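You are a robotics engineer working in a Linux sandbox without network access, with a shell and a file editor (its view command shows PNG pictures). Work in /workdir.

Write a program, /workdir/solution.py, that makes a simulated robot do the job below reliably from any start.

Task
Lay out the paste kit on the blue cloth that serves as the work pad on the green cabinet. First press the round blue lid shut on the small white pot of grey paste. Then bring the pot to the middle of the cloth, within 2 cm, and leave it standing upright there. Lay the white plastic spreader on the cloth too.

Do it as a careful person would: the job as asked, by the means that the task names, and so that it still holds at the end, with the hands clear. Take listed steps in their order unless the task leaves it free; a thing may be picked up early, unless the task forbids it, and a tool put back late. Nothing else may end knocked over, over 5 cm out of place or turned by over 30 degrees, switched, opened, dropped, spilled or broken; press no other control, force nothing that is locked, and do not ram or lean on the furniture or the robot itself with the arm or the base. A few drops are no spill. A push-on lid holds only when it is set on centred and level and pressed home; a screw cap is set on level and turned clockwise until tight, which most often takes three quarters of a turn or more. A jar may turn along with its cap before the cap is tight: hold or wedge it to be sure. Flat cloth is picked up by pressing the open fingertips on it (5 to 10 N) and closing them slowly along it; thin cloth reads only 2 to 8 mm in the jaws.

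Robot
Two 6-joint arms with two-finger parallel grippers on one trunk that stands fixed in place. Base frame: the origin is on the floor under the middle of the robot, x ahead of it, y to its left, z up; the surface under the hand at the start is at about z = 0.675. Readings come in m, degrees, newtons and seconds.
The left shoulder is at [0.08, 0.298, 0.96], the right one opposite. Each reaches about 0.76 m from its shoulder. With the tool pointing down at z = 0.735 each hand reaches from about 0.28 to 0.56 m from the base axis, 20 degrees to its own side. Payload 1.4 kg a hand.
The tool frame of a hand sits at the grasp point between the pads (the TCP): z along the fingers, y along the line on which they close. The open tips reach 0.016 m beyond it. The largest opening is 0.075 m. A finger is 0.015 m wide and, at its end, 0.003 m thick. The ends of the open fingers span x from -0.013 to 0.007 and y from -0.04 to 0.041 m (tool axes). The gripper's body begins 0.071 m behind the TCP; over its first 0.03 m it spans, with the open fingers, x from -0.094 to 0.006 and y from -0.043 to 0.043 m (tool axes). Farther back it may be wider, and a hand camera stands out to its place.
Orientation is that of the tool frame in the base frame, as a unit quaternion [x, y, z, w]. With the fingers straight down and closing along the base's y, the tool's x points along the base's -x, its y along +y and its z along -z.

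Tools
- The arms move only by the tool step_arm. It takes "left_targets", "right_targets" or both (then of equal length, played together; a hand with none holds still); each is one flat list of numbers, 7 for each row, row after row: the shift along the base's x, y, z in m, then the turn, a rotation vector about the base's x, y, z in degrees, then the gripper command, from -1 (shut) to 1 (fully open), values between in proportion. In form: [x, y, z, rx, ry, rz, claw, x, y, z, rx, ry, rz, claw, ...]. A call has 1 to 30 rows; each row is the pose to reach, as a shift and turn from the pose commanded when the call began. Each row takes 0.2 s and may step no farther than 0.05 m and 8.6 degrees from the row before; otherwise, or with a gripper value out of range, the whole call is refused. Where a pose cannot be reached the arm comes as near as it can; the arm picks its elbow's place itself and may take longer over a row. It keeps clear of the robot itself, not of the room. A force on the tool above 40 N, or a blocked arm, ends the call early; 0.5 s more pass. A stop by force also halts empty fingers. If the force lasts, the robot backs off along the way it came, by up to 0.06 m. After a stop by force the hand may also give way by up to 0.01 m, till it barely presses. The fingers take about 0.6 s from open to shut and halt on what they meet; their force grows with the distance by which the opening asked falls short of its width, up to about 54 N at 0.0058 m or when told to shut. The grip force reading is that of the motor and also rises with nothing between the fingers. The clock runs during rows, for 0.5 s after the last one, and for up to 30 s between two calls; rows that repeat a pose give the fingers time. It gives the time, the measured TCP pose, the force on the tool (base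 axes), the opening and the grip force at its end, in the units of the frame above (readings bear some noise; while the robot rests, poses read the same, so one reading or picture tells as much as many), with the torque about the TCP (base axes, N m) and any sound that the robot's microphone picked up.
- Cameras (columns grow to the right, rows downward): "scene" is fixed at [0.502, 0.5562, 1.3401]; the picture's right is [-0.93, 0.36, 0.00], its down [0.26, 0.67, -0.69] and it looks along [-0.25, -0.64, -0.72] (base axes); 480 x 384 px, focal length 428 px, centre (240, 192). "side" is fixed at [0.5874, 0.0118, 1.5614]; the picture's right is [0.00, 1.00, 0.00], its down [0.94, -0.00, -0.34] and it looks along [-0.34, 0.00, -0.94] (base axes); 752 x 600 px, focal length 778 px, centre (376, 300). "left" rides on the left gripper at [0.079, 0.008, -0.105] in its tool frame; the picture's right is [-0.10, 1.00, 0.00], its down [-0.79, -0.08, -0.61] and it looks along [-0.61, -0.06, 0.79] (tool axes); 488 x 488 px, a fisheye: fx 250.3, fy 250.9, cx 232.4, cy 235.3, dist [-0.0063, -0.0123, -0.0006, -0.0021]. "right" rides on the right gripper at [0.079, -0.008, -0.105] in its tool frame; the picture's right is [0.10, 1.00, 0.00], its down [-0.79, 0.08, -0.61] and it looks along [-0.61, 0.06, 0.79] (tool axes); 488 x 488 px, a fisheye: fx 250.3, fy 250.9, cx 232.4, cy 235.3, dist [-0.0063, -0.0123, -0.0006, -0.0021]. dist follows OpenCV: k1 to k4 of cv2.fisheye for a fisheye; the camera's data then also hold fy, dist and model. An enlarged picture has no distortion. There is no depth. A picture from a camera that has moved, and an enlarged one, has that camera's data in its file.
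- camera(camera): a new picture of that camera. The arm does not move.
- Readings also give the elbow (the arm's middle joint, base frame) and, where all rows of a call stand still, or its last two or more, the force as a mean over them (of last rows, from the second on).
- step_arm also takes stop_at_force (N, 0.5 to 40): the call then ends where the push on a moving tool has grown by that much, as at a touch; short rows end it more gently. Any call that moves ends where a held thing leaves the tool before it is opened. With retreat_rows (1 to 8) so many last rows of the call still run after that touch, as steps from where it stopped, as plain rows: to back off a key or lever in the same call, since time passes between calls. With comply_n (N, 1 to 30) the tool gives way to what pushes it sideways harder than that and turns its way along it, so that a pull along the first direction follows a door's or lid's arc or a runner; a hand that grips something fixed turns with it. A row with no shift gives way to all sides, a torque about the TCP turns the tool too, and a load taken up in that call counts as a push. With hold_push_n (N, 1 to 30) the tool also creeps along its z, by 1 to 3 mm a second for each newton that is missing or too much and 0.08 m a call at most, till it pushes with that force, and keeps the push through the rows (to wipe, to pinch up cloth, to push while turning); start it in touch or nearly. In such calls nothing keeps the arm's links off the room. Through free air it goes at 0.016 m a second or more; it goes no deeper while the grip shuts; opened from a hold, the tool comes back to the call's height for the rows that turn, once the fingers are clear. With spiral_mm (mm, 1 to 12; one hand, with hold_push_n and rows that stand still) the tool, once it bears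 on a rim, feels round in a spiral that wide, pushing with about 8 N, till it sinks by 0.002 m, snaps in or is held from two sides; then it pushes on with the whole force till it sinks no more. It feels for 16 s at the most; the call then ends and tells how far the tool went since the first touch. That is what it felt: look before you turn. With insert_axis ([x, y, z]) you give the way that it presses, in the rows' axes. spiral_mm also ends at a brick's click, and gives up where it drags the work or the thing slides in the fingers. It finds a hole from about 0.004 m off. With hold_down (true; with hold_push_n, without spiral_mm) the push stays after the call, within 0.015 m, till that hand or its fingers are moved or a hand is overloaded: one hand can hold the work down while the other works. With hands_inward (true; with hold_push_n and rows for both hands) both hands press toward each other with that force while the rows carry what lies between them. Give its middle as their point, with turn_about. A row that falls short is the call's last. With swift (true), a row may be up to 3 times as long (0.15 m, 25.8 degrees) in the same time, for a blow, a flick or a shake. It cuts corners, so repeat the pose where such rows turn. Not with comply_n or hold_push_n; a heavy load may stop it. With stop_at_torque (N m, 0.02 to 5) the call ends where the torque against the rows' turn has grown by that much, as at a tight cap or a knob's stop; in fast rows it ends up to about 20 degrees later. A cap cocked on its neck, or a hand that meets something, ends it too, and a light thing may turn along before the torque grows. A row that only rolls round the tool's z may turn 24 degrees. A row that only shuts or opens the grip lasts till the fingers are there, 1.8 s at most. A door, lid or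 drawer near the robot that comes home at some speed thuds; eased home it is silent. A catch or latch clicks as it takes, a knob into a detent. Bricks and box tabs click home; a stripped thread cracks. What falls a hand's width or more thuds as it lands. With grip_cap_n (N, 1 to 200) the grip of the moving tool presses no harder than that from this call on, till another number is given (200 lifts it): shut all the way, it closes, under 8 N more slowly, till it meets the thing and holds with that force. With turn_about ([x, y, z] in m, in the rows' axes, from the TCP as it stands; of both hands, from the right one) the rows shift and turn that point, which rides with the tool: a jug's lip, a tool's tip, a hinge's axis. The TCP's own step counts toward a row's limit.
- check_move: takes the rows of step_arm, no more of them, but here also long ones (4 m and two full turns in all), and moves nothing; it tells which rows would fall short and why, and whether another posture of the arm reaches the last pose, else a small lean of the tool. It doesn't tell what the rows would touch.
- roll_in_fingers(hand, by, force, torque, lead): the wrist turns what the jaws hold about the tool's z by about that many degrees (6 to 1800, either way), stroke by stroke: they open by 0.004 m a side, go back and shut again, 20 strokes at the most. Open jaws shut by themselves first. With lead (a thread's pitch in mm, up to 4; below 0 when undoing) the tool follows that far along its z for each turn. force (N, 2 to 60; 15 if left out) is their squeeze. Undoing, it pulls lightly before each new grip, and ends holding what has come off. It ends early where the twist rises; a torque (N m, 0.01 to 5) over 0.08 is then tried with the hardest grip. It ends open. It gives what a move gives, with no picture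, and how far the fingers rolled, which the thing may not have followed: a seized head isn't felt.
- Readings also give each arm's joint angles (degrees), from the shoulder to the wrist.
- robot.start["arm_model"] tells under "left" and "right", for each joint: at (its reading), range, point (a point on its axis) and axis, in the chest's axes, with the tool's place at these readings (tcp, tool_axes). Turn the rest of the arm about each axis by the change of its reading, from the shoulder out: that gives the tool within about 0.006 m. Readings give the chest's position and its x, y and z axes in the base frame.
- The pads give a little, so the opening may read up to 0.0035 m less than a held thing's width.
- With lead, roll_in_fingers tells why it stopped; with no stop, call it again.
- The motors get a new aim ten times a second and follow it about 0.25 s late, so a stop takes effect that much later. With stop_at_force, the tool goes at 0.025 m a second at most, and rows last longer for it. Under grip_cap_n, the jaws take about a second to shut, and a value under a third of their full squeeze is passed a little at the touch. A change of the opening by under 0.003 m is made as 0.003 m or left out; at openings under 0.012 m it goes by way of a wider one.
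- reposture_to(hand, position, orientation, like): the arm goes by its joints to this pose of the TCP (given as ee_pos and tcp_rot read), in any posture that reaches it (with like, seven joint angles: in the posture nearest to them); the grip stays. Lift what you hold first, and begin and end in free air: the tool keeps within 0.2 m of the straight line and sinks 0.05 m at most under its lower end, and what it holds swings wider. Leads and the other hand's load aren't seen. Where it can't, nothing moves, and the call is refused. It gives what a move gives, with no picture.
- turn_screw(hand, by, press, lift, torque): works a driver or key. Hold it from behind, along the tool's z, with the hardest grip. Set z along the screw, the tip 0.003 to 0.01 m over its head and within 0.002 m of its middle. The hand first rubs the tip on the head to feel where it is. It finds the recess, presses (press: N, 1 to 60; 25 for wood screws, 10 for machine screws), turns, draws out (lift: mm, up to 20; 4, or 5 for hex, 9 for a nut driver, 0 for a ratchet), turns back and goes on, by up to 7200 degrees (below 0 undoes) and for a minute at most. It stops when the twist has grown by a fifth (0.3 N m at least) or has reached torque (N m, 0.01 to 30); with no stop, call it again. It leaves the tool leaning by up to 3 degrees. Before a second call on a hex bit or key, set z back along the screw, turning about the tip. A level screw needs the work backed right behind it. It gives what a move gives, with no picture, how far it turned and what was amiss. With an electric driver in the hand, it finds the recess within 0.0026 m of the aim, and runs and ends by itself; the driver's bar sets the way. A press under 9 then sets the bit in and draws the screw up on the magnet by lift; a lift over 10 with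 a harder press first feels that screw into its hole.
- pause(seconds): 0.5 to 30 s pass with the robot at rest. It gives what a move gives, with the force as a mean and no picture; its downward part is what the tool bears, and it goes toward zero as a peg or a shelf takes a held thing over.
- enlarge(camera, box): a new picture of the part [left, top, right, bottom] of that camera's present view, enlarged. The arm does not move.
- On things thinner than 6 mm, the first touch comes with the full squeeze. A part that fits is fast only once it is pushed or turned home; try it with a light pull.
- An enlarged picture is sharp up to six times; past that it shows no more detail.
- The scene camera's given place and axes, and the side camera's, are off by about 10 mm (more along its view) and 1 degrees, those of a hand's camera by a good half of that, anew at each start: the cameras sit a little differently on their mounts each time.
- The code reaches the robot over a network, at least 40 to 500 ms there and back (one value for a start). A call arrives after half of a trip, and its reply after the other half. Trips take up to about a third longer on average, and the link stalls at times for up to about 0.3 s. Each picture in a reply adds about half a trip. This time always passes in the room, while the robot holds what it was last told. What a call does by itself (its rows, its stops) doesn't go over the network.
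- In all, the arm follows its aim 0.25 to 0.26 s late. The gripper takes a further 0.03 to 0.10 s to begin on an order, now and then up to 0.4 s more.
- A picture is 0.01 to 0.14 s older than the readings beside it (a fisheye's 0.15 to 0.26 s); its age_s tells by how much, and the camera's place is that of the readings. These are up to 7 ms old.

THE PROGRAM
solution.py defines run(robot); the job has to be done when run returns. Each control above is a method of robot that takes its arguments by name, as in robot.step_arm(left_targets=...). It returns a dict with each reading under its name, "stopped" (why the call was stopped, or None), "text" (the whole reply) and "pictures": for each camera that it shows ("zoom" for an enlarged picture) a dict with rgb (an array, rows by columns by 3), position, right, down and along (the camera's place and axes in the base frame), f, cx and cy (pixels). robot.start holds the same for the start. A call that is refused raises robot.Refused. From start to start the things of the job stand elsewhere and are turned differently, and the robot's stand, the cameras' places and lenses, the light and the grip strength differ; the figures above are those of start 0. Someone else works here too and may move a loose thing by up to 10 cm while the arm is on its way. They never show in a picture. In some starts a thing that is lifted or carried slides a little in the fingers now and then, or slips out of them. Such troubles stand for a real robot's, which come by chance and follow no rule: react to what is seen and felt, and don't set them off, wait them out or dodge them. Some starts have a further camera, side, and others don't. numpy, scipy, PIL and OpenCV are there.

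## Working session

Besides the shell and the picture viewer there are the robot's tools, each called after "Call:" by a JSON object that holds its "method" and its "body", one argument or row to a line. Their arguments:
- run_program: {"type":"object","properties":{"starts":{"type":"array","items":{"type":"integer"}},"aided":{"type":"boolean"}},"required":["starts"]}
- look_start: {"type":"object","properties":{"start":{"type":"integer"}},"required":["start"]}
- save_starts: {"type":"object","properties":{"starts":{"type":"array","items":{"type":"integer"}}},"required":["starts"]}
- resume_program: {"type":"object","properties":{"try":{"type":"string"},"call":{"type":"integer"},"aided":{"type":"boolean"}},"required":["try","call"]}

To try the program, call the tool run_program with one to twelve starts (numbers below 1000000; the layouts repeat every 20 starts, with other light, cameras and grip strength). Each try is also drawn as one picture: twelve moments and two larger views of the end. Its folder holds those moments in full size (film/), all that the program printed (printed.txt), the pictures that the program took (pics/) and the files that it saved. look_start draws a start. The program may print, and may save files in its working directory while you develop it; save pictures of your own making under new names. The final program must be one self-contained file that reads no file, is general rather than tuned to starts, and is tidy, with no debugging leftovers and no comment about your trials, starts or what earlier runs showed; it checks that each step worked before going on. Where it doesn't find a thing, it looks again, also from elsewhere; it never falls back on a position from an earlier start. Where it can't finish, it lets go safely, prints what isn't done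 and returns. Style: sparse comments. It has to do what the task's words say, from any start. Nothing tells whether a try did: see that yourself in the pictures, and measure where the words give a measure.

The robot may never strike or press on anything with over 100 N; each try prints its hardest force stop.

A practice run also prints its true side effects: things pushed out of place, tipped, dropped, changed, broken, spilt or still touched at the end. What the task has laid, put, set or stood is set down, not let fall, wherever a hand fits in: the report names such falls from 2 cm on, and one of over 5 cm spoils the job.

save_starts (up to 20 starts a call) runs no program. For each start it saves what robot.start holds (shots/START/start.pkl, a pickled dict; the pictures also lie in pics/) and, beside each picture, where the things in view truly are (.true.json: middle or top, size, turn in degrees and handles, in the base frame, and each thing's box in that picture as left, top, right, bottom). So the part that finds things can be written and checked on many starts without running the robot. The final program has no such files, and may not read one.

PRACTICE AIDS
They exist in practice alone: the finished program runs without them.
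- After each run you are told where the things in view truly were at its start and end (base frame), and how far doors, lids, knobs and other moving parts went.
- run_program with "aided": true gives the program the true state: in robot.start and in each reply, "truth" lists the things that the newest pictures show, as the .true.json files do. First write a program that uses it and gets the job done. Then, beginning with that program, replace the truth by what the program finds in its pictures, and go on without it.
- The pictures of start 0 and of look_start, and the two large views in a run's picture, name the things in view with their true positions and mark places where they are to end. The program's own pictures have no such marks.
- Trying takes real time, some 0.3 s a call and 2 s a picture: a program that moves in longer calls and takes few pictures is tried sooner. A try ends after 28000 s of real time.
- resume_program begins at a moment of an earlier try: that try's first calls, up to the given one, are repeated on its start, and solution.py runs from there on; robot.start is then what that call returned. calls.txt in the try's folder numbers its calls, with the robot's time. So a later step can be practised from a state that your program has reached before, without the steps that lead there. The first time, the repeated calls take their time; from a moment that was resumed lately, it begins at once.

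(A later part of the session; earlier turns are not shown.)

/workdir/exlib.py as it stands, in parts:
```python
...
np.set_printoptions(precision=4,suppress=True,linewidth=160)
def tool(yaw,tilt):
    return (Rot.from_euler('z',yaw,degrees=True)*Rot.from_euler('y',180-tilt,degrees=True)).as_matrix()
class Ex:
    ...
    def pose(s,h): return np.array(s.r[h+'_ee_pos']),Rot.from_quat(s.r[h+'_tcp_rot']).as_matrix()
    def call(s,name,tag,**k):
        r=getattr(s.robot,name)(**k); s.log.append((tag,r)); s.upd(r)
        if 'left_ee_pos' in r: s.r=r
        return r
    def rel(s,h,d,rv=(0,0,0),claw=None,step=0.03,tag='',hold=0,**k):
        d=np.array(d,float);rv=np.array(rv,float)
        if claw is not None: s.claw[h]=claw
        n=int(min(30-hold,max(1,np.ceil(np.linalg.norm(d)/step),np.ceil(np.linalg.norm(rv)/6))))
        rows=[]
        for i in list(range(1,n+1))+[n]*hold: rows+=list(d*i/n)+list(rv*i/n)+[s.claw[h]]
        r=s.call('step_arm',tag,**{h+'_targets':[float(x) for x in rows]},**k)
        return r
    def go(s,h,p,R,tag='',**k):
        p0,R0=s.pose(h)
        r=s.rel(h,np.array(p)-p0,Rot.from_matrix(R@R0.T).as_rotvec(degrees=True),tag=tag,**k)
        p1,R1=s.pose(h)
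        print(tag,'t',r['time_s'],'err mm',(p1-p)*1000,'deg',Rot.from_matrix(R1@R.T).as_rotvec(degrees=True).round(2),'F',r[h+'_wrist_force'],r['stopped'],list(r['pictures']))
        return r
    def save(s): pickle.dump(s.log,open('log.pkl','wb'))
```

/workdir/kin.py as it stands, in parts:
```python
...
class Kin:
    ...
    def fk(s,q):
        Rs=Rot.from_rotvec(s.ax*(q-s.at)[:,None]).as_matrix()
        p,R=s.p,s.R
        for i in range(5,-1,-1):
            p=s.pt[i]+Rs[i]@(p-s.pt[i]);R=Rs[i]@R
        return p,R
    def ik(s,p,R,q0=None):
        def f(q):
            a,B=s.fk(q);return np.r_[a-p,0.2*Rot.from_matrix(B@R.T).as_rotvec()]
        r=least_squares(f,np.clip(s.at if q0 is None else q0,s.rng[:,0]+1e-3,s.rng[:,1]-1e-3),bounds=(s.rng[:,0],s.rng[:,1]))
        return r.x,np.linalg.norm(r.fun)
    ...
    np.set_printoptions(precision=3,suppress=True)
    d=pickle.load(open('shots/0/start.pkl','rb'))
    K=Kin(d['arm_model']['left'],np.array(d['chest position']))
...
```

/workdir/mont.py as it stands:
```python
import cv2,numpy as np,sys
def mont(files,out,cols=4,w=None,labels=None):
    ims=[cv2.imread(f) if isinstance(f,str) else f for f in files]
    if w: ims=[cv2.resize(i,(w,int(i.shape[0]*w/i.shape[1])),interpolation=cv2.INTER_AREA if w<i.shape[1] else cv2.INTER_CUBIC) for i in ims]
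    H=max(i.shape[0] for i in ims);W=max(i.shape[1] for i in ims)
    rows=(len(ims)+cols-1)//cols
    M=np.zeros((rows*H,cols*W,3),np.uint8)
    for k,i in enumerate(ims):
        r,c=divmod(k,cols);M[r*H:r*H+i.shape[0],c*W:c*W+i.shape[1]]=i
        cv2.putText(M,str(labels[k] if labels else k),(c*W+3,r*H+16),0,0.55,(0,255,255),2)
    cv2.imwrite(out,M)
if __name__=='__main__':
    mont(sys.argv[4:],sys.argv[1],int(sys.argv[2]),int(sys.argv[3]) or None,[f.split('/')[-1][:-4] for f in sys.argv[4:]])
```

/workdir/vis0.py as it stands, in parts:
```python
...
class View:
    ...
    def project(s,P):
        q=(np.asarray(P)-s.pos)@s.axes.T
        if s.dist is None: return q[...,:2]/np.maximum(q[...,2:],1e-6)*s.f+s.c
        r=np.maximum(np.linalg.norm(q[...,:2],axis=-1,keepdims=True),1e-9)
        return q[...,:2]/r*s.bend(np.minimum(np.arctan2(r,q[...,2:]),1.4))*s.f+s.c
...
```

Call:
{"method": "run_program", "body": {
  "starts": [0],
  "aided": true
}}

```text
start 0: the program ran to its end; ended at 35 s after 37 calls; force stops 0; side effects: paste pot/cap is still touched; picture: runs/003_start0/film.png
truly, at the start (base frame, m): thermal paste pot middle [0.523, 0.227, 0.685], turned 37.0 degrees; microfibre cloth middle [0.451, -0.061, 0.678], its own corners [[0.286, 0.108, 0.678], [0.283, -0.215, 0.679], [0.606, -0.223, 0.678], [0.608, 0.1, 0.68]], 100% lying open; plastic paste spreader middle [0.35, 0.161, 0.678], turned 68.0 degrees; paste pot lid middle [0.44, 0.17, 0.68], turned -90.0 degrees; laptop processor middle [0.676, -0.092, 0.761], turned -90.0 degrees; top second small parts cabinet drawer middle [0.715, -0.092, 0.923], slid to 0.0 (shut 0.0, open 0.125); top left small parts cabinet drawer middle [0.715, 0.005, 0.923], slid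 to 0.0 (shut 0.0, open 0.125); second second small parts cabinet drawer middle [0.715, -0.092, 0.85], slid to 0.0 (shut 0.0, open 0.125); wireless card middle [0.681, 0.005, 0.761], turned -90.0 degrees; second left small parts cabinet drawer middle [0.715, 0.005, 0.85], slid to 0.0 (shut 0.0, open 0.125); top third small parts cabinet drawer middle [0.715, -0.189, 0.923], slid to 0.0 (shut 0.0, open 0.125); second third small parts cabinet drawer middle [0.715, -0.189, 0.85], slid to 0.0 (shut 0.0, open 0.125); third second small parts cabinet drawer middle [0.715, -0.092, 0.777], slid to 0.0 (shut 0.0, open 0.125); third left small parts cabinet drawer middle [0.715, 0.005, 0.777], slid to 0.0 (shut 0.0, open 0.125); copper heat sink middle [0.635, 0.241, 0.68], turned -90.0 degrees; laptop processor middle [0.716, -0.092, 0.761], turned -90.0 degrees
truly, at the end (base frame, m): thermal paste pot middle [0.551, 0.224, 0.685], turned 39.0 degrees; microfibre cloth middle [0.451, -0.061, 0.678], its own corners [[0.286, 0.108, 0.678], [0.283, -0.215, 0.679], [0.606, -0.223, 0.678], [0.608, 0.1, 0.68]], 100% lying open; plastic paste spreader middle [0.35, 0.161, 0.678], turned 68.0 degrees; paste pot lid middle [0.551, 0.224, 0.693], turned -82.0 degrees; copper heat sink middle [0.635, 0.241, 0.68], turned -90.0 degrees; charge button middle [0.715, 0.195, 0.707], slid to -0.0 (shut 0.0, open 0.002); battery charger middle [0.747, 0.275, 0.69], turned -90.0 degrees; two-gigabyte memory module middle [0.717, 0.022, 0.688], turned 0.0 degrees; bottom left small parts cabinet drawer middle [0.715, 0.005, 0.704], slid to 0.0 (shut 0.0, open 0.125); third left small parts cabinet drawer middle [0.715, 0.005, 0.777], slid to 0.0 (shut 0.0, open 0.125); second left small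 parts cabinet drawer middle [0.715, 0.005, 0.85], slid to 0.0 (shut 0.0, open 0.125); battery charger cord middle [0.844, 0.308, 0.763]; battery charger plug middle [0.844, 0.15, 0.86], turned -90.0 degrees; top left small parts cabinet drawer middle [0.715, 0.005, 0.923], slid to 0.0 (shut 0.0, open 0.125); bottom second small parts cabinet drawer middle [0.715, -0.092, 0.704], slid to 0.0 (shut 0.0, open 0.125); third second small parts cabinet drawer middle [0.715, -0.092, 0.777], slid to 0.0 (shut 0.0, open 0.125)
truly, parts that move: top second small parts cabinet drawer slides from 0 (shut) to 125 (open) mm: 0 at the start, 0 to 0 on the way, 0 at the end; top left small parts cabinet drawer slides from 0 (shut) to 125 (open) mm: 0 at the start, 0 to 0 on the way, 0 at the end; second second small parts cabinet drawer slides from 0 (shut) to 125 (open) mm: 0 at the start, 0 to 0 on the way, 0 at the end; second left small parts cabinet drawer slides from 0 (shut) to 125 (open) mm: 0 at the start, 0 to 0 on the way, 0 at the end; top third small parts cabinet drawer slides from 0 (shut) to 125 (open) mm: 0 at the start, 0 to 0 on the way, 0 at the end; second third small parts cabinet drawer slides from 0 (shut) to 125 (open) mm: 0 at the start, 0 to 0 on the way, 0 at the end; third second small parts cabinet drawer slides from 0 (shut) to 125 (open) mm: 0 at the start, 0 to 0 on the way, 0 at the end; third left small parts cabinet drawer slides from 0 (shut) to 125 (open) mm: 0 at the start, 0 to 0 on the way, 0 at the end
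lid-pot [ 1.6321 -0.9185 59.7106] seen [ 1.119  -0.6752 59.1436] tilt [ 0.4381 -0.3588 57.293 ]
over t 20.3 err mm [ 1.7312 -0.4989 -1.8416] deg [0.19 0.11 0.21] F [3.1, -0.7, 0.0] None []
over t 21.2 err mm [-0.9688  0.0011 -3.8416] deg [0.23 0.57 0.2 ] F [4.0, -0.9, -0.3] None []
pot [0.5303 0.2319 0.68  ] [-0.0484  0.9872 57.2873] 0.134796954748085 [0.0001 0.     0.0001 0.0013 0.0016] lid-pot [-1.5789 -0.819  55.1623] seen [-1.8974 -0.3126 55.116 ] tilt [ 0.5011 -0.2648 57.293 ]
over t 22.5 err mm [ 3.4345 -1.5779  8.925 ] deg [-0.23 -1.43 -0.02] F [-7.2, 0.1, 1.6] None []
over t 23.5 err mm [-1.3655  0.5221 -3.575 ] deg [0.13 0.53 0.21] F [-8.8, 1.5, 3.0] None []
pot [0.5298 0.2329 0.6797] [-0.0485  0.9872 57.2873] 0.13087455215324106 [0.0001 0.     0.0002 0.0001 0.0001] lid-pot [-1.0748  0.0889 24.6391] seen [-0.5466  0.6642 24.846 ] tilt [ 0.5262 -0.1246 57.2932]
over t 24.8 err mm [1.3579 0.1274 1.4141] deg [-0.21  0.08 -0.17] F [-1.1, -1.2, 1.9] None []
over t 25.7 err mm [0.7579 0.1274 0.4141] deg [-0.09  0.07 -0.15] F [0.8, -0.3, -0.3] None []
pot [0.5298 0.2325 0.6798] [-0.0487  0.9873 57.2873] 0.1200578810005265 [0.0001 0.     0.0002 0.0001 0.0001] lid-pot [ 0.8075  0.5311 24.2955] seen [ 0.8183  0.812  23.9334] tilt [ 0.0734  0.0949 57.2957]
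    28.4 [0.5197, 0.23, 0.7095] F [-0.2, 0.1, -0.4] T [-0.04, -0.02, 0.0] w 0.0476 32.1 stopped stopped in row 4 (left hand): the force on the tool changed by as much as was asked; the commanded pose now lies on the row's line, as far along as the tool got ["stopped in row 4 (left hand): the force on the tool changed by as much as was asked; the commanded pose now lies on the row's line, as far along as the tool got"]
    31.7 [0.5472, 0.2259, 0.7024] F [-6.1, 0.7, 18.0] T [0.03, 0.19, -0.02] w 0.0476 31.2 stopped None ['heard: snap']
{'name': 'paste pot lid', 'centre': [0.55, 0.224, 0.693], 'size': [0.049, 0.049, 0.01], 'yaw': -82.0, 'tilt': 0, 'foot_top_z': [0.688, 0.698]} {'name': 'thermal paste pot', 'centre': [0.55, 0.224, 0.685], 'size': [0.044, 0.044, 0.02], 'yaw': 39.0, 'tilt': 0, 'foot_top_z': [0.675, 0.695]}
    34.2 [0.5474, 0.2258, 0.7045] F [9.1, -1.1, 4.7] T [0.06, 0.13, 0.02] w 0.0476 31.6 stopped None []
{'name': 'paste pot lid', 'centre': [0.551, 0.224, 0.693], 'size': [0.049, 0.049, 0.01], 'yaw': -82.0, 'tilt': 0, 'foot_top_z': [0.688, 0.698]} {'name': 'thermal paste pot', 'centre': [0.551, 0.224, 0.685], 'size': [0.044, 0.044, 0.02], 'yaw': 39.0, 'tilt': 0, 'foot_top_z': [0.675, 0.695]}
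```

```bash
cd /workdir; head -22 runs/003_start0/printed.txt | cut -c1-200; ls runs/003_start0/pics/*zoom.png; python3 mont.py v/m.png 5 360 $(ls runs/003_start0/pics/*zoom.png | tail -n +3)
```

```text
park t 2.5 err mm [ 1.6 -0.1 -2.1] deg [ 0.01  0.23 -0.04] F [5.3, 0.3, 1.2] None []
hover t 5.3 err mm [-1.2  1.8  2.5] deg [-0.17  0.01  0.76] F [-6.2, 1.9, 2.9] None []
hover t 6.3 err mm [ 0.1 -0.6 -0.5] deg [-0.05 -0.02 -0.16] F [-4.1, 1.6, 1.9] None []
tip [-0.0044  0.0057  0.0122]
lid [0.4469 0.1708 0.6781] [-0.0082  1.1194 57.2848] 0.1414738935848064
down t 7.6 err mm [ 5.9753 -1.2178  2.7844] deg [ 0.36 -0.83 -0.22] F [-0.1, -0.1, 2.4] None []
down t 8.6 err mm [-0.8247 -0.5178 -2.0156] deg [ 0.05  0.02 -0.42] F [-3.2, 0.7, 2.8] None []
lid [0.4473 0.1724 0.678 ] [-0.0648  1.3499 57.2798] 0.17520526999114044 tip-lid [-1.2185 -1.5551 13.1117]
down t 9.9 err mm [-2.43   -0.1663  0.88  ] deg [ 0.05  0.27 -0.07] F [-3.4, 1.2, 3.4] None []
down t 10.8 err mm [-2.33    0.1337  0.58  ] deg [-0.26  0.69  0.12] F [-4.1, 1.2, 2.6] None []
lid [0.4478 0.1735 0.6783] [-0.019   1.3355 57.2802] 0.25016028260390905 tip-lid [-2.9557 -0.7545  2.7002]
    14.6 [0.4365, 0.1687, 0.6917] F [-3.2, 1.1, 3.0] T [-0.02, 0.02, -0.02] w 0.0476 31.8 stopped None []
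    15.9 [0.4341, 0.1696, 0.742] F [-1.4, -0.1, -2.8] T [-0.09, -0.07, 0.04] w 0.0476 32.3 stopped None []
held [0.4434 0.1713 0.729 ] [ 0.409   0.7104 57.2899] 0.20860694058283352
in tool [-4.8054  5.014  14.541 ] [-0.2509 -0.0155 -0.9679]
over t 17.9 err mm [0.9045 0.9886 8.5879] deg [-0.14 -0.97 -0.03] F [-9.6, 1.6, 1.8] None []
over t 18.9 err mm [0.6045 0.4886 0.4879] deg [ 0.18  0.05 -0.13] F [-3.8, 0.7, 1.2] None []
pot [0.5299 0.2309 0.679 ] [-0.1105  0.9469 57.2878] 0.1153921609659064 [0.0001 0.     0.0001 0.0013 0.0015] lid-pot [ 1.6321 -0.9185 59.7106] seen [ 1.119  -0.6752 59.1436] tilt [ 0.4381 -0.3588 57.2
over t 20.3 err mm [ 1.7312 -0.4989 -1.8416] deg [0.19 0.11 0.21] F [3.1, -0.7, 0.0] None []
over t 21.2 err mm [-0.9688  0.0011 -3.8416] deg [0.23 0.57 0.2 ] F [4.0, -0.9, -0.3] None []
pot [0.5303 0.2319 0.68  ] [-0.0484  0.9872 57.2873] 0.134796954748085 [0.0001 0.     0.0001 0.0013 0.0016] lid-pot [-1.5789 -0.819  55.1623] seen [-1.8974 -0.3126 55.116 ] tilt [ 0.5011 -0.2648 57.29
over t 22.5 err mm [ 3.4345 -1.5779  8.925 ] deg [-0.23 -1.43 -0.02] F [-7.2, 0.1, 1.6] None []
runs/003_start0/pics/005_zoom.png
runs/003_start0/pics/008_zoom.png
runs/003_start0/pics/012_zoom.png
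runs/003_start0/pics/013_zoom.png
runs/003_start0/pics/014_zoom.png
runs/003_start0/pics/018_zoom.png
runs/003_start0/pics/021_zoom.png
runs/003_start0/pics/025_zoom.png
runs/003_start0/pics/028_zoom.png
runs/003_start0/pics/031_zoom.png
runs/003_start0/pics/032_zoom.png
runs/003_start0/pics/034_zoom.png
runs/003_start0/pics/036_zoom.png
runs/003_start0/pics/039_zoom.png
runs/003_start0/pics/040_zoom.png
runs/003_start0/pics/041_zoom.png
runs/003_start0/pics/043_zoom.png
```

View /workdir/v/m.png

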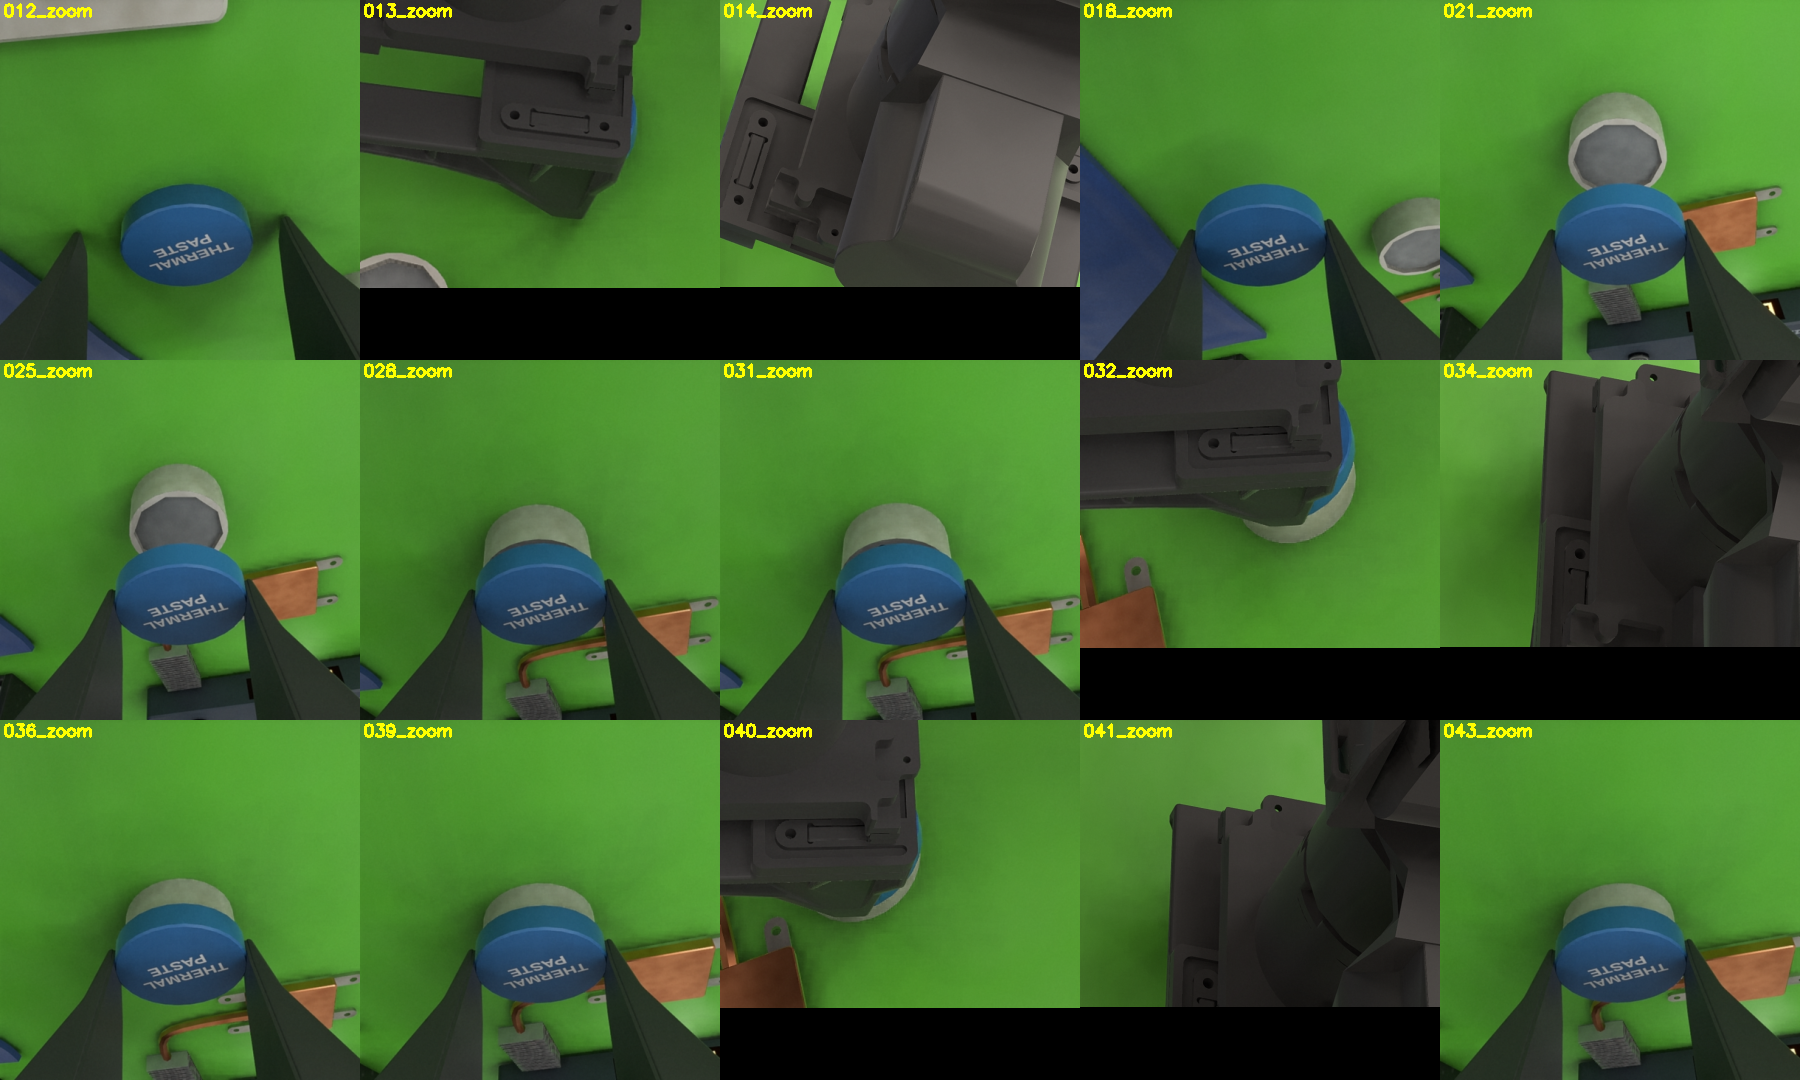

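```bash
cd /workdir; sed -i 's/s.log.append((tag,r))/s.log.append((tag,r)); r["args"]=k/' exlib.py
python3 - <<'E'
import pickle
L=pickle.load(open('runs/003_start0/log.pkl','rb'))
for i,(t,r) in enumerate(L):
    if 'left_ee_pos' in r and i>20: print(i,t,r['left_ee_pos'],r['left_tcp_rot'],r['left_joint angles'],r['left_wrist_force'],r['left_ft_torque'])
E
cat runs/003_start0/calls.txt | tail -14
cat > ex3.py <<'E'
def run(robot):
    e=Ex(robot)
    try: main(e)
    finally: e.save()
def short(r,h='left'):
    t=[l for l in r['text'].split('\n') if not l.startswith(('left','right','chest','time'))]
    print('   ',r['time_s'],r[h+'_ee_pos'],'F',r[h+'_wrist_force'],'T',r[h+'_ft_torque'],'w',r[h+'_grip_width'],r[h+'_gripper_force'],'stopped',r['stopped'],t)
def main(e):
    e.go('right',[0.30,-0.33,0.93],tool(-5,0),'park')
    e.go('left',[0.42,0.30,0.76],tool(0,15),'a',claw=-1)
    e.go('left',[0.42,0.30,0.70],tool(0,15),'a')
    rng=np.random.default_rng(0)
    for k in range(3): short(e.rel('left',[0,0,-0.008],step=0.004,hold=2))
    for k in range(10):
        d=rng.normal(size=3)*[0.004,0.004,0.002];rv=rng.normal(size=3)*[2,2,3]
        short(e.rel('left',d,rv,step=0.004,hold=2))
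        short(e.rel('left',-d,-rv,step=0.004,hold=2))
    short(e.rel('left',[0,0,0.06],step=0.02,hold=2))
    for k in range(10):
        d=rng.normal(size=3)*0.008;rv=rng.normal(size=3)*3
        short(e.rel('left',d,rv,step=0.01,hold=2))
        short(e.rel('left',-d,-rv,step=0.01,hold=2))
    p,R=e.pose('left')
    e.go('left',[0.42,0.30,0.80],tool(-70,0),'a',claw=1)
    c=e.pose('left')[0]
    for cam in ('scene',):
            v=View(e.robot.start['pictures'][cam]);q=v.project(c+[0,0,.03]);w=0.09*v.f[0]/np.linalg.norm(c-v.pos)
            e.call('enlarge','ext',camera=cam,box=[int(q[0]-w),int(q[1]-w*.8),int(q[0]+w),int(q[1]+w*.8)])
E
cat exlib.py vis0.py ex3.py > solution.py
```

```text
22 over [0.5247, 0.228, 0.7299] [0.075, 0.987, -0.027, 0.139] [8.1, 54.8, 0.0, 82.4, 26.7, 88.0, -0.2] [-7.2, 0.1, 1.6] [0.03, -0.03, 0.03]
23 over [0.5199, 0.2301, 0.7174] [0.073, 0.99, -0.025, 0.122] [7.9, 56.9, 0.0, 81.3, 27.6, 88.0, -0.3] [-8.8, 1.5, 3.0] [0.06, -0.04, 0.06]
25 over [0.5222, 0.2302, 0.7181] [0.076, 0.989, -0.028, 0.126] [7.8, 56.9, 0.0, 81.3, 27.2, 87.7, -0.7] [-1.1, -1.2, 1.9] [0.04, 0.03, 0.02]
26 over [0.5216, 0.2302, 0.7171] [0.076, 0.989, -0.027, 0.126] [7.9, 56.9, 0.0, 81.6, 26.8, 87.8, -0.6] [0.8, -0.3, -0.3] [0.0, 0.03, -0.03]
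30  [0.5197, 0.23, 0.7095] [0.077, 0.989, -0.027, 0.123] [7.9, 57.8, 0.0, 81.7, 26.2, 87.8, -0.6] [-0.2, 0.1, -0.4] [-0.04, -0.02, 0.0]
32  [0.5472, 0.2259, 0.7024] [0.077, 0.983, -0.029, 0.162] [7.9, 60.8, 0.0, 78.0, 22.4, 87.8, -0.6] [-6.1, 0.7, 18.0] [0.03, 0.19, -0.02]
36  [0.5474, 0.2258, 0.7045] [0.077, 0.982, -0.03, 0.168] [8.0, 60.1, 0.0, 79.1, 21.3, 87.8, -0.6] [9.1, -1.1, 4.7] [0.06, 0.13, 0.02]
24 23.7 s enlarge
25 24.8 s step_arm
26 25.7 s step_arm
27 26.0 s enlarge
28 26.4 s enlarge
29 26.7 s enlarge
30 28.4 s step_arm
31 28.7 s enlarge
32 31.7 s step_arm
33 32.0 s enlarge
34 32.3 s enlarge
35 32.7 s enlarge
36 34.2 s step_arm
37 34.4 s enlarge
```

Call:
{"method": "run_program", "body": {
  "starts": [0]
}}

```text
start 0: the program ran to its end; ended at 78 s after 49 calls; force stops 0; side effects: none; picture: runs/004_start0/film.png
truly, at the start (base frame, m): thermal paste pot middle [0.523, 0.227, 0.685], turned 37.0 degrees; microfibre cloth middle [0.451, -0.061, 0.678], its own corners [[0.286, 0.108, 0.678], [0.283, -0.215, 0.679], [0.606, -0.223, 0.678], [0.608, 0.1, 0.68]], 100% lying open; plastic paste spreader middle [0.35, 0.161, 0.678], turned 68.0 degrees; paste pot lid middle [0.44, 0.17, 0.68], turned -90.0 degrees; laptop processor middle [0.676, -0.092, 0.761], turned -90.0 degrees; top second small parts cabinet drawer middle [0.715, -0.092, 0.923], slid to 0.0 (shut 0.0, open 0.125); top left small parts cabinet drawer middle [0.715, 0.005, 0.923], slid to 0.0 (shut 0.0, open 0.125); second second small parts cabinet drawer middle [0.715, -0.092, 0.85], slid to 0.0 (shut 0.0, open 0.125); wireless card middle [0.681, 0.005, 0.761], turned -90.0 degrees; second left small parts cabinet drawer middle [0.715, 0.005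, 0.85], slid to 0.0 (shut 0.0, open 0.125); top third small parts cabinet drawer middle [0.715, -0.189, 0.923], slid to 0.0 (shut 0.0, open 0.125); second third small parts cabinet drawer middle [0.715, -0.189, 0.85], slid to 0.0 (shut 0.0, open 0.125); third second small parts cabinet drawer middle [0.715, -0.092, 0.777], slid to 0.0 (shut 0.0, open 0.125); third left small parts cabinet drawer middle [0.715, 0.005, 0.777], slid to 0.0 (shut 0.0, open 0.125); copper heat sink middle [0.635, 0.241, 0.68], turned -90.0 degrees; laptop processor middle [0.716, -0.092, 0.761], turned -90.0 degrees
truly, at the end (base frame, m): thermal paste pot middle [0.523, 0.227, 0.685], turned 37.0 degrees; microfibre cloth middle [0.451, -0.061, 0.678], its own corners [[0.286, 0.108, 0.678], [0.283, -0.215, 0.679], [0.606, -0.223, 0.678], [0.608, 0.1, 0.68]], 100% lying open; plastic paste spreader middle [0.35, 0.161, 0.678], turned 68.0 degrees; paste pot lid middle [0.44, 0.17, 0.68], turned -90.0 degrees; copper heat sink middle [0.635, 0.241, 0.68], turned -90.0 degrees; charge button middle [0.715, 0.195, 0.707], slid to -0.0 (shut 0.0, open 0.002); battery charger middle [0.747, 0.275, 0.69], turned -90.0 degrees; top right small parts cabinet drawer middle [0.715, -0.286, 0.923], slid to 0.0 (shut 0.0, open 0.125); third left small parts cabinet drawer middle [0.715, 0.005, 0.777], slid to 0.0 (shut 0.0, open 0.125); two-gigabyte memory module middle [0.717, 0.022, 0.688], turned 0.0 degrees; second left small parts cabinet drawer middle [0.715, 0.005, 0.85], slid to 0.0 (shut 0.0, open 0.125); second right small parts cabinet drawer middle [0.715, -0.286, 0.85], slid to 0.0 (shut 0.0, open 0.125); battery charger cord middle [0.844, 0.308, 0.763]; bottom left small parts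 cabinet drawer middle [0.715, 0.005, 0.704], slid to 0.0 (shut 0.0, open 0.125); top third small parts cabinet drawer middle [0.715, -0.189, 0.923], slid to 0.0 (shut 0.0, open 0.125); top left small parts cabinet drawer middle [0.715, 0.005, 0.923], slid to 0.0 (shut 0.0, open 0.125)
truly, parts that move: top second small parts cabinet drawer slides from 0 (shut) to 125 (open) mm: 0 at the start, 0 to 0 on the way, 0 at the end; top left small parts cabinet drawer slides from 0 (shut) to 125 (open) mm: 0 at the start, 0 to 0 on the way, 0 at the end; second second small parts cabinet drawer slides from 0 (shut) to 125 (open) mm: 0 at the start, 0 to 0 on the way, 0 at the end; second left small parts cabinet drawer slides from 0 (shut) to 125 (open) mm: 0 at the start, 0 to 0 on the way, 0 at the end; top third small parts cabinet drawer slides from 0 (shut) to 125 (open) mm: 0 at the start, 0 to 0 on the way, 0 at the end; second third small parts cabinet drawer slides from 0 (shut) to 125 (open) mm: 0 at the start, 0 to 0 on the way, 0 at the end; third second small parts cabinet drawer slides from 0 (shut) to 125 (open) mm: 0 at the start, 0 to 0 on the way, 0 at the end; third left small parts cabinet drawer slides from 0 (shut) to 125 (open) mm: 0 at the start, 0 to 0 on the way, 0 at the end
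, 15.2] T [-0.06, 0.08, 0.05] w 0.0 41.5 stopped None []
    40.2 [0.4173, 0.3001, 0.6905] F [-1.2, 0.3, 14.1] T [-0.05, 0.13, 0.1] w 0.0 41.7 stopped None []
    41.7 [0.4178, 0.3008, 0.6904] F [-5.1, -0.7, 13.9] T [0.03, 0.06, -0.08] w 0.0 41.3 stopped None []
    43.4 [0.4165, 0.3005, 0.728] F [-0.2, -1.4, -2.1] T [0.05, -0.01, -0.04] w 0.0 41.7 stopped None []
    45.0 [0.41, 0.2942, 0.7406] F [-0.9, 0.8, -1.9] T [0.06, -0.08, -0.03] w 0.0 42.0 stopped None []
    46.5 [0.418, 0.2987, 0.735] F [-3.3, 0.2, 1.5] T [-0.04, 0.03, -0.03] w 0.0 41.6 stopped None []
    48.1 [0.4316, 0.3111, 0.7403] F [-2.5, -1.4, 0.6] T [0.05, 0.02, 0.07] w 0.0 41.5 stopped None []
    49.6 [0.4175, 0.3025, 0.7302] F [3.1, 0.7, -1.6] T [-0.05, 0.09, -0.03] w 0.0 41.9 stopped None []
    51.2 [0.4247, 0.2962, 0.7438] F [3.5, -0.8, -1.7] T [0.04, -0.05, -0.02] w 0.0 41.6 stopped None []
    52.7 [0.4206, 0.3024, 0.7384] F [-1.6, 1.2, 1.5] T [-0.02, 0.02, 0.01] w 0.0 41.6 stopped None []
    54.2 [0.4197, 0.3176, 0.7362] F [1.1, 0.2, 0.7] T [0.04, -0.01, 0.04] w 0.0 41.5 stopped None []
    55.8 [0.4182, 0.3015, 0.7355] F [-3.2, 0.8, 0.9] T [-0.01, -0.04, -0.04] w 0.0 41.5 stopped None []
    57.3 [0.406, 0.3073, 0.7347] F [3.8, 0.2, -2.2] T [-0.07, 0.05, -0.05] w 0.0 41.6 stopped None []
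    58.9 [0.4184, 0.3002, 0.7355] F [-2.0, -0.7, 1.6] T [0.05, -0.02, 0.03] w 0.0 42.1 stopped None []
    60.5 [0.416, 0.3137, 0.7319] F [-2.7, -0.3, 1.1] T [0.01, -0.05, -0.02] w 0.0 41.5 stopped None []
    62.0 [0.4174, 0.3025, 0.732] F [1.3, 0.0, -0.5] T [-0.05, 0.04, 0.02] w 0.0 41.6 stopped None []
    63.5 [0.4183, 0.2958, 0.7246] F [-3.8, -1.3, 2.4] T [0.03, -0.03, -0.05] w 0.0 42.1 stopped None []
    65.1 [0.4171, 0.3022, 0.7297] F [3.5, 2.4, -2.1] T [-0.06, 0.02, -0.03] w 0.0 41.5 stopped None []
    66.6 [0.4145, 0.2937, 0.7367] F [3.0, 0.0, -2.5] T [0.06, 0.05, -0.01] w 0.0 41.9 stopped None []
    68.2 [0.419, 0.3017, 0.7356] F [-2.9, -0.2, 1.9] T [-0.03, -0.04, 0.04] w 0.0 42.0 stopped None []
    69.7 [0.3974, 0.3042, 0.724] F [3.5, -0.3, -3.4] T [-0.03, 0.03, 0.03] w 0.0 41.5 stopped None []
    71.3 [0.4193, 0.3028, 0.7366] F [-3.1, 0.1, 1.7] T [0.0, -0.03, -0.01] w 0.0 42.1 stopped None []
    72.8 [0.4243, 0.2959, 0.7467] F [-3.7, 0.0, 1.3] T [-0.06, -0.03, -0.05] w 0.0 41.6 stopped None []
    74.4 [0.4193, 0.3003, 0.734] F [2.6, -0.8, 0.6] T [0.02, 0.01, 0.03] w 0.0 41.6 stopped None []
a t 77.5 err mm [-4.4  1.8 -7.3] deg [-0.26  1.02  0.36] F [1.5, -0.3, -1.4] None []
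```

```bash
cd /workdir; cat > t3.py <<'E'
from kin import *
np.set_printoptions(precision=2,suppress=True,linewidth=200)
L=pickle.load(open('runs/004_start0/log.pkl','rb'))
d=L[0][1];K=Kin(d['arm_model']['left'],np.array(d['chest position']))
def jac(q):
    p,R=K.fk(q);J=[]
    for i in range(6):
        a,B=K.fk(q+np.eye(6)[i]*1e-6);J.append(np.r_[a-p,Rot.from_matrix(B@R.T).as_rotvec()]/1e-6)
    return np.array(J).T
pc=np.array(d['left_ee_pos']);Rc=Rot.from_quat(d['left_tcp_rot'])
X=[];Y=[]
for i,(t,r) in enumerate(L[1:]):
    a=r['args'].get('left_targets')
    if a is None: continue
    pc=pc+a[-7:-4];Rc=Rot.from_rotvec(a[-4:-1],degrees=True)*Rc
    q=np.radians(np.array(r['left_joint angles'])[K.k]);qc,e=K.ik(pc,Rc.as_matrix(),q)
    tau=jac(q).T@np.r_[r['left_wrist_force'],r['left_ft_torque']]
    X.append(q-qc);Y.append(tau)
    if i<12 or i%5==0: print(i,(np.array(r['left_ee_pos'])-pc)*1000,np.degrees(q-qc),tau,r['left_wrist_force'])
X=np.array(X);Y=np.array(Y)
for j in range(6):
    c=np.polyfit(X[:,j],Y[:,j],1);print(j,c,np.std(Y[:,j]-np.polyval(c,X[:,j])),np.std(Y[:,j]))
E
python3 t3.py; ls runs/004_start0/pics/
```

```text
1 [ 2.2 -1.4  2.6] [ 0.25 -0.39 -0.14  0.03  0.02  0.25] [ 0.17 -0.9  -0.57 -0.05 -0.11 -0.03] [0.2, -0.3, 2.7]
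2 [ 1.2 -0.6  2.7] [ 0.14 -0.48 -0.14  0.4   0.06  0.23] [ 0.28 -0.61  0.29  0.42 -0.13  0.08] [-1.6, -0.9, 3.3]
3 [-0.2 -0.5  2.1] [ 0.14 -0.38  0.02  0.44  0.06  0.13] [ 0.36 -0.58  0.47  0.46 -0.14  0.07] [-2.2, -1.1, 3.4]
4 [-0.2 -0.8  9.6] [ 0.14 -1.8   0.04  1.94  0.06  0.23] [ 0.57 -1.4   1.23  1.19 -0.25  0.1 ] [-5.6, -1.7, 8.5]
5 [-0.1 -1.1 16.9] [ 0.14 -3.04 -0.08  3.61  0.06  0.23] [-0.16 -3.33  0.94  1.54  0.09 -0.01] [-7.2, 0.4, 15.7]
6 [-0.5  -0.87 15.82] [ 0.06 -2.62 -0.85  4.73 -0.27 -0.34] [ 0.37 -4.55 -1.87  0.   -0.17 -0.04] [-0.2, -0.8, 14.2]
7 [ 0.  -0.6 17. ] [ 0.14 -2.94 -0.28  4.01  0.16  0.43] [-0.02 -3.06  0.75  1.37  0.07  0.  ] [-6.2, 0.0, 14.2]
8 [-4.92 -3.29 18.71] [ 0.45 -3.35 -0.24  5.44 -0.03  0.49] [ 0.35 -4.   -0.29  0.97 -0.15  0.13] [-4.1, -1.2, 15.7]
9 [ 0.2 -1.6 17.2] [-0.16 -2.94 -0.38  4.11 -0.94  0.03] [-0.33 -4.04 -0.62  0.7   0.08 -0.05] [-3.4, 1.0, 14.9]
10 [ 8.6   0.18 19.49] [ 0.24 -3.06 -1.51  4.42  0.59  0.74] [ 0.19 -5.04 -1.57  0.22 -0.06  0.08] [-1.9, -0.7, 16.9]
11 [-0.2 -1.6 17.1] [-0.16 -3.04 -0.18  3.81 -0.84 -0.07] [ 0.22 -3.55  0.11  1.03 -0.15  0.  ] [-5.0, -0.5, 14.6]
15 [ 0.  -1.7 16.9] [ 0.04 -2.94 -0.28  4.01 -0.54  0.33] [ 0.01 -3.6  -0.05  0.94 -0.1   0.01] [-4.6, 0.0, 14.4]
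20 [-4.28 -2.93 16.47] [ 0.39 -2.75 -0.11  4.3  -0.19 -0.41] [ 0.41 -2.68  0.78  1.46 -0.14 -0.01] [-5.7, -1.1, 12.6]
25 [ 0.  -0.6 17. ] [ 0.34 -3.04  0.02  3.51  0.36 -0.37] [ 0.33 -3.26  0.29  1.09 -0.09 -0.06] [-5.1, -0.7, 13.9]
30 [-0.3  1.1 -3.2] [-0.36  0.87 -0.78  0.69 -0.44 -0.37] [-0.21 -0.08 -0.99 -0.64  0.06 -0.05] [3.1, 0.7, -1.6]
35 [-1.58  0.86 -3.35] [-0.28  0.76 -0.59  0.73 -0.35 -0.3 ] [ 0.01 -0.09 -1.24 -0.82 -0.08 -0.02] [3.8, 0.2, -2.2]
40 [-0.7  0.8 -3.7] [-0.16  0.87 -0.58  0.29 -0.24  0.13] [-0.82 -0.08 -1.15 -0.81  0.33 -0.12] [3.5, 2.4, -2.1]
45 [0.95 0.57 1.93] [-0.16 -0.48  0.32 -0.35 -0.26 -0.34] [ 0.07  0.31  1.3   0.86 -0.07 -0.05] [-3.7, 0.0, 1.3]
0 [40.98  0.  ] 0.22220436297373328 0.2818350331660405
1 [66.68 -0.23] 0.7609230710795004 1.9720060615006283
2 [107.58   0.37] 0.5566579123350684 0.9789230849916758
3 [8.59 0.12] 0.606984842490734 0.6836982173090745
4 [-0.68 -0.04] 0.11502884618026697 0.11516027770291655
5 [ 6.19 -0.  ] 0.04346792754596563 0.05585820645458314
000_left.json
000_left.png
000_right.json
000_right.png
000_scene.json
000_scene.png
000_side.json
000_side.png
062_zoom.json
062_zoom.png
```

```bash
cd /workdir; cat >> t3.py <<'E'
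print('----')
pc=np.array(d['left_ee_pos']);Rc=Rot.from_quat(d['left_tcp_rot'])
D=[]
for i,(t,r) in enumerate(L[1:]):
    a=r['args'].get('left_targets')
    if a is None: continue
    pc=pc+a[-7:-4];Rc=Rot.from_rotvec(a[-4:-1],degrees=True)*Rc
    q=np.radians(np.array(r['left_joint angles'])[K.k]);qc,e=K.ik(pc,Rc.as_matrix(),q)
    D.append((jac(q),q-qc,np.array(r['left_wrist_force']),np.array(r['left_ft_torque']),r['left_ee_pos'][2]<0.694))
for name,M in (('pinv',lambda J:np.linalg.pinv(J[:3].T)),('inv6',lambda J:np.linalg.inv(J.T)[:3]),('first3',lambda J:np.c_[np.linalg.inv(J[:3,:3].T),np.zeros((3,3))])):
    A=np.vstack([np.c_[M(J)*dq,np.eye(3)] for J,dq,F,T,c in D]);b=np.concatenate([F for J,dq,F,T,c in D])
    x=np.linalg.lstsq(A,b,rcond=None)[0];print(name,x,np.std((A@x-b).reshape(-1,3),0))
# contact rows: point force at the tip, equilibrium with unknown stiffness
C=[(J,dq) for J,dq,F,T,c in D if c]
print(np.degrees(np.mean([dq for J,dq in C],0)),np.mean([F for J,dq,F,T,c in D if c],0),np.mean([T for J,dq,F,T,c in D if c],0))
print(C[3][0][:3].T)
print('free',np.degrees(np.mean([dq for J,dq,F,T,c in D if not c],0)),np.degrees(np.std([dq for J,dq,F,T,c in D if not c],0)))
E
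python3 t3.py | sed -n '/----/,$p'; python3 -c "
import cv2;a=cv2.imread('runs/004_start0/pics/062_zoom.png');cv2.imwrite('v/m.png',cv2.convertScaleAbs(a,alpha=1.8))"
```

```text
----
pinv [ 54.78  65.69 102.15  20.07  -0.16 -92.91  -0.38  -0.06   0.84] [1.4  0.61 1.42]
inv6 [42.62 67.91 33.91 13.93  6.36 -7.04 -0.89 -0.04  0.44] [1.14 0.6  0.83]
first3 [41.18 67.32 32.33 -0.    0.    0.   -0.38 -0.01  1.04] [1.49 0.62 1.64]
[ 0.18 -2.78 -0.42  4.01 -0.12  0.2 ] [-3.89 -0.38 14.04] [0.02 0.08 0.01]
[[ 0.   -0.36  0.  ]
 [-0.27 -0.   -0.34]
 [-0.46 -0.   -0.15]
 [-0.24 -0.   -0.02]
 [-0.    0.17  0.  ]
 [ 0.   -0.04 -0.  ]]
free [ 0.04  0.08 -0.09  0.1   0.06  0.04] [0.26 0.66 0.37 0.39 0.34 0.25]
```

View /workdir/v/m.png

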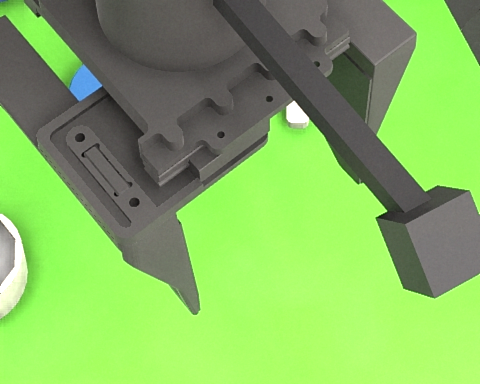

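```bash
cd /workdir; python3 - <<'E'
import pickle
d=pickle.load(open('shots/0/start.pkl','rb'))
k=open('kin.py').read().split("def tool")[0]
open('kinlib.py','w').write(k+"ARM="+repr(d['arm_model'])+"\n")
E
cat > ex4.py <<'E'
def run(robot):
    e=Ex(robot)
    try: main(e)
    finally: e.save()
def main(e):
    K=Kin(ARM['left'],np.array([0,0,0.96]))
    p0,R0=e.pose('left')
    def st(tag,r):
        p,R=e.pose('left');l=e.truth['paste pot lid'];q=e.truth['thermal paste pot']
        print(tag,((p-on)*1000).round(1),Rot.from_matrix(R@R0.T).as_rotvec(degrees=True).round(1),'F',r['left_wrist_force'],l['centre'],l['tilt'],q['centre'],q['tilt'],[x for x in r['text'].split('\n') if 'heard' in x],r['stopped'])
    def settle(t):
        for k in range(12):
            p,R=e.pose('left');d=t-p
            if np.linalg.norm(d[:2])<0.0004 and abs(d[2])<0.001: break
            e.rel('left',d*0.7,Rot.from_matrix(R0@R.T).as_rotvec(degrees=True)*0.5,step=0.003)
        return k
    def jac(q,arm):
        p,R=K.fk(q);J=[]
        for i in range(6):
            a,B=K.fk(q+np.eye(6)[i]*1e-6);J.append((a+B@arm-p-R@arm)/1e-6)
        return np.array(J).T
    def push(F0,F1,dz=0):
        q=np.radians(np.array(e.r['left_joint angles'])[K.k])
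        dq=jac(q0,np.array([0,0,0.012])).T@np.array([0,0,-1.])/np.array([80,80,80,10,10,10])
        a,A=K.fk(q0+dq*F0);b,B=K.fk(q0+dq*F1)
        return e.rel('left',b-a+[0,0,-dz],Rot.from_matrix(B@A.T).as_rotvec(degrees=True),step=0.003,hold=2)
    on=p0-np.array([0.0008,0.0005,0.0043])
    q0=np.radians(np.array(e.r['left_joint angles'])[K.k])
    pot0=np.array([0.523,0.227,0.685])
    for off in ([0,0.004],[0.003,0],[0,-0.002],[-0.0015,0],[0,0]):
        k=settle(on+[*off,0.003]);st(f'hover {off} {k}',e.r)
        st('  down',e.rel('left',[0,0,-0.008],step=0.002,hold=2))
        st('  3N',push(0,3))
        if off==[0,0]: break
        push(3,0);e.rel('left',[0,0,0.012],step=0.003)
        e.call('camera','c',camera='left')
        on[:2]+=(np.array(e.truth['thermal paste pot']['centre'])-pot0)[:2];pot0=np.array(e.truth['thermal paste pot']['centre'])
    for F in range(3,25,2):
        r=push(F,F+2);st(f'  {F+2}N',r)
    st('back',push(25,0))
    st('up',e.rel('left',[0,0,0.03],step=0.01))
E
cat exlib.py kinlib.py vis0.py ex4.py > solution.py
```

```text
(no output)
```

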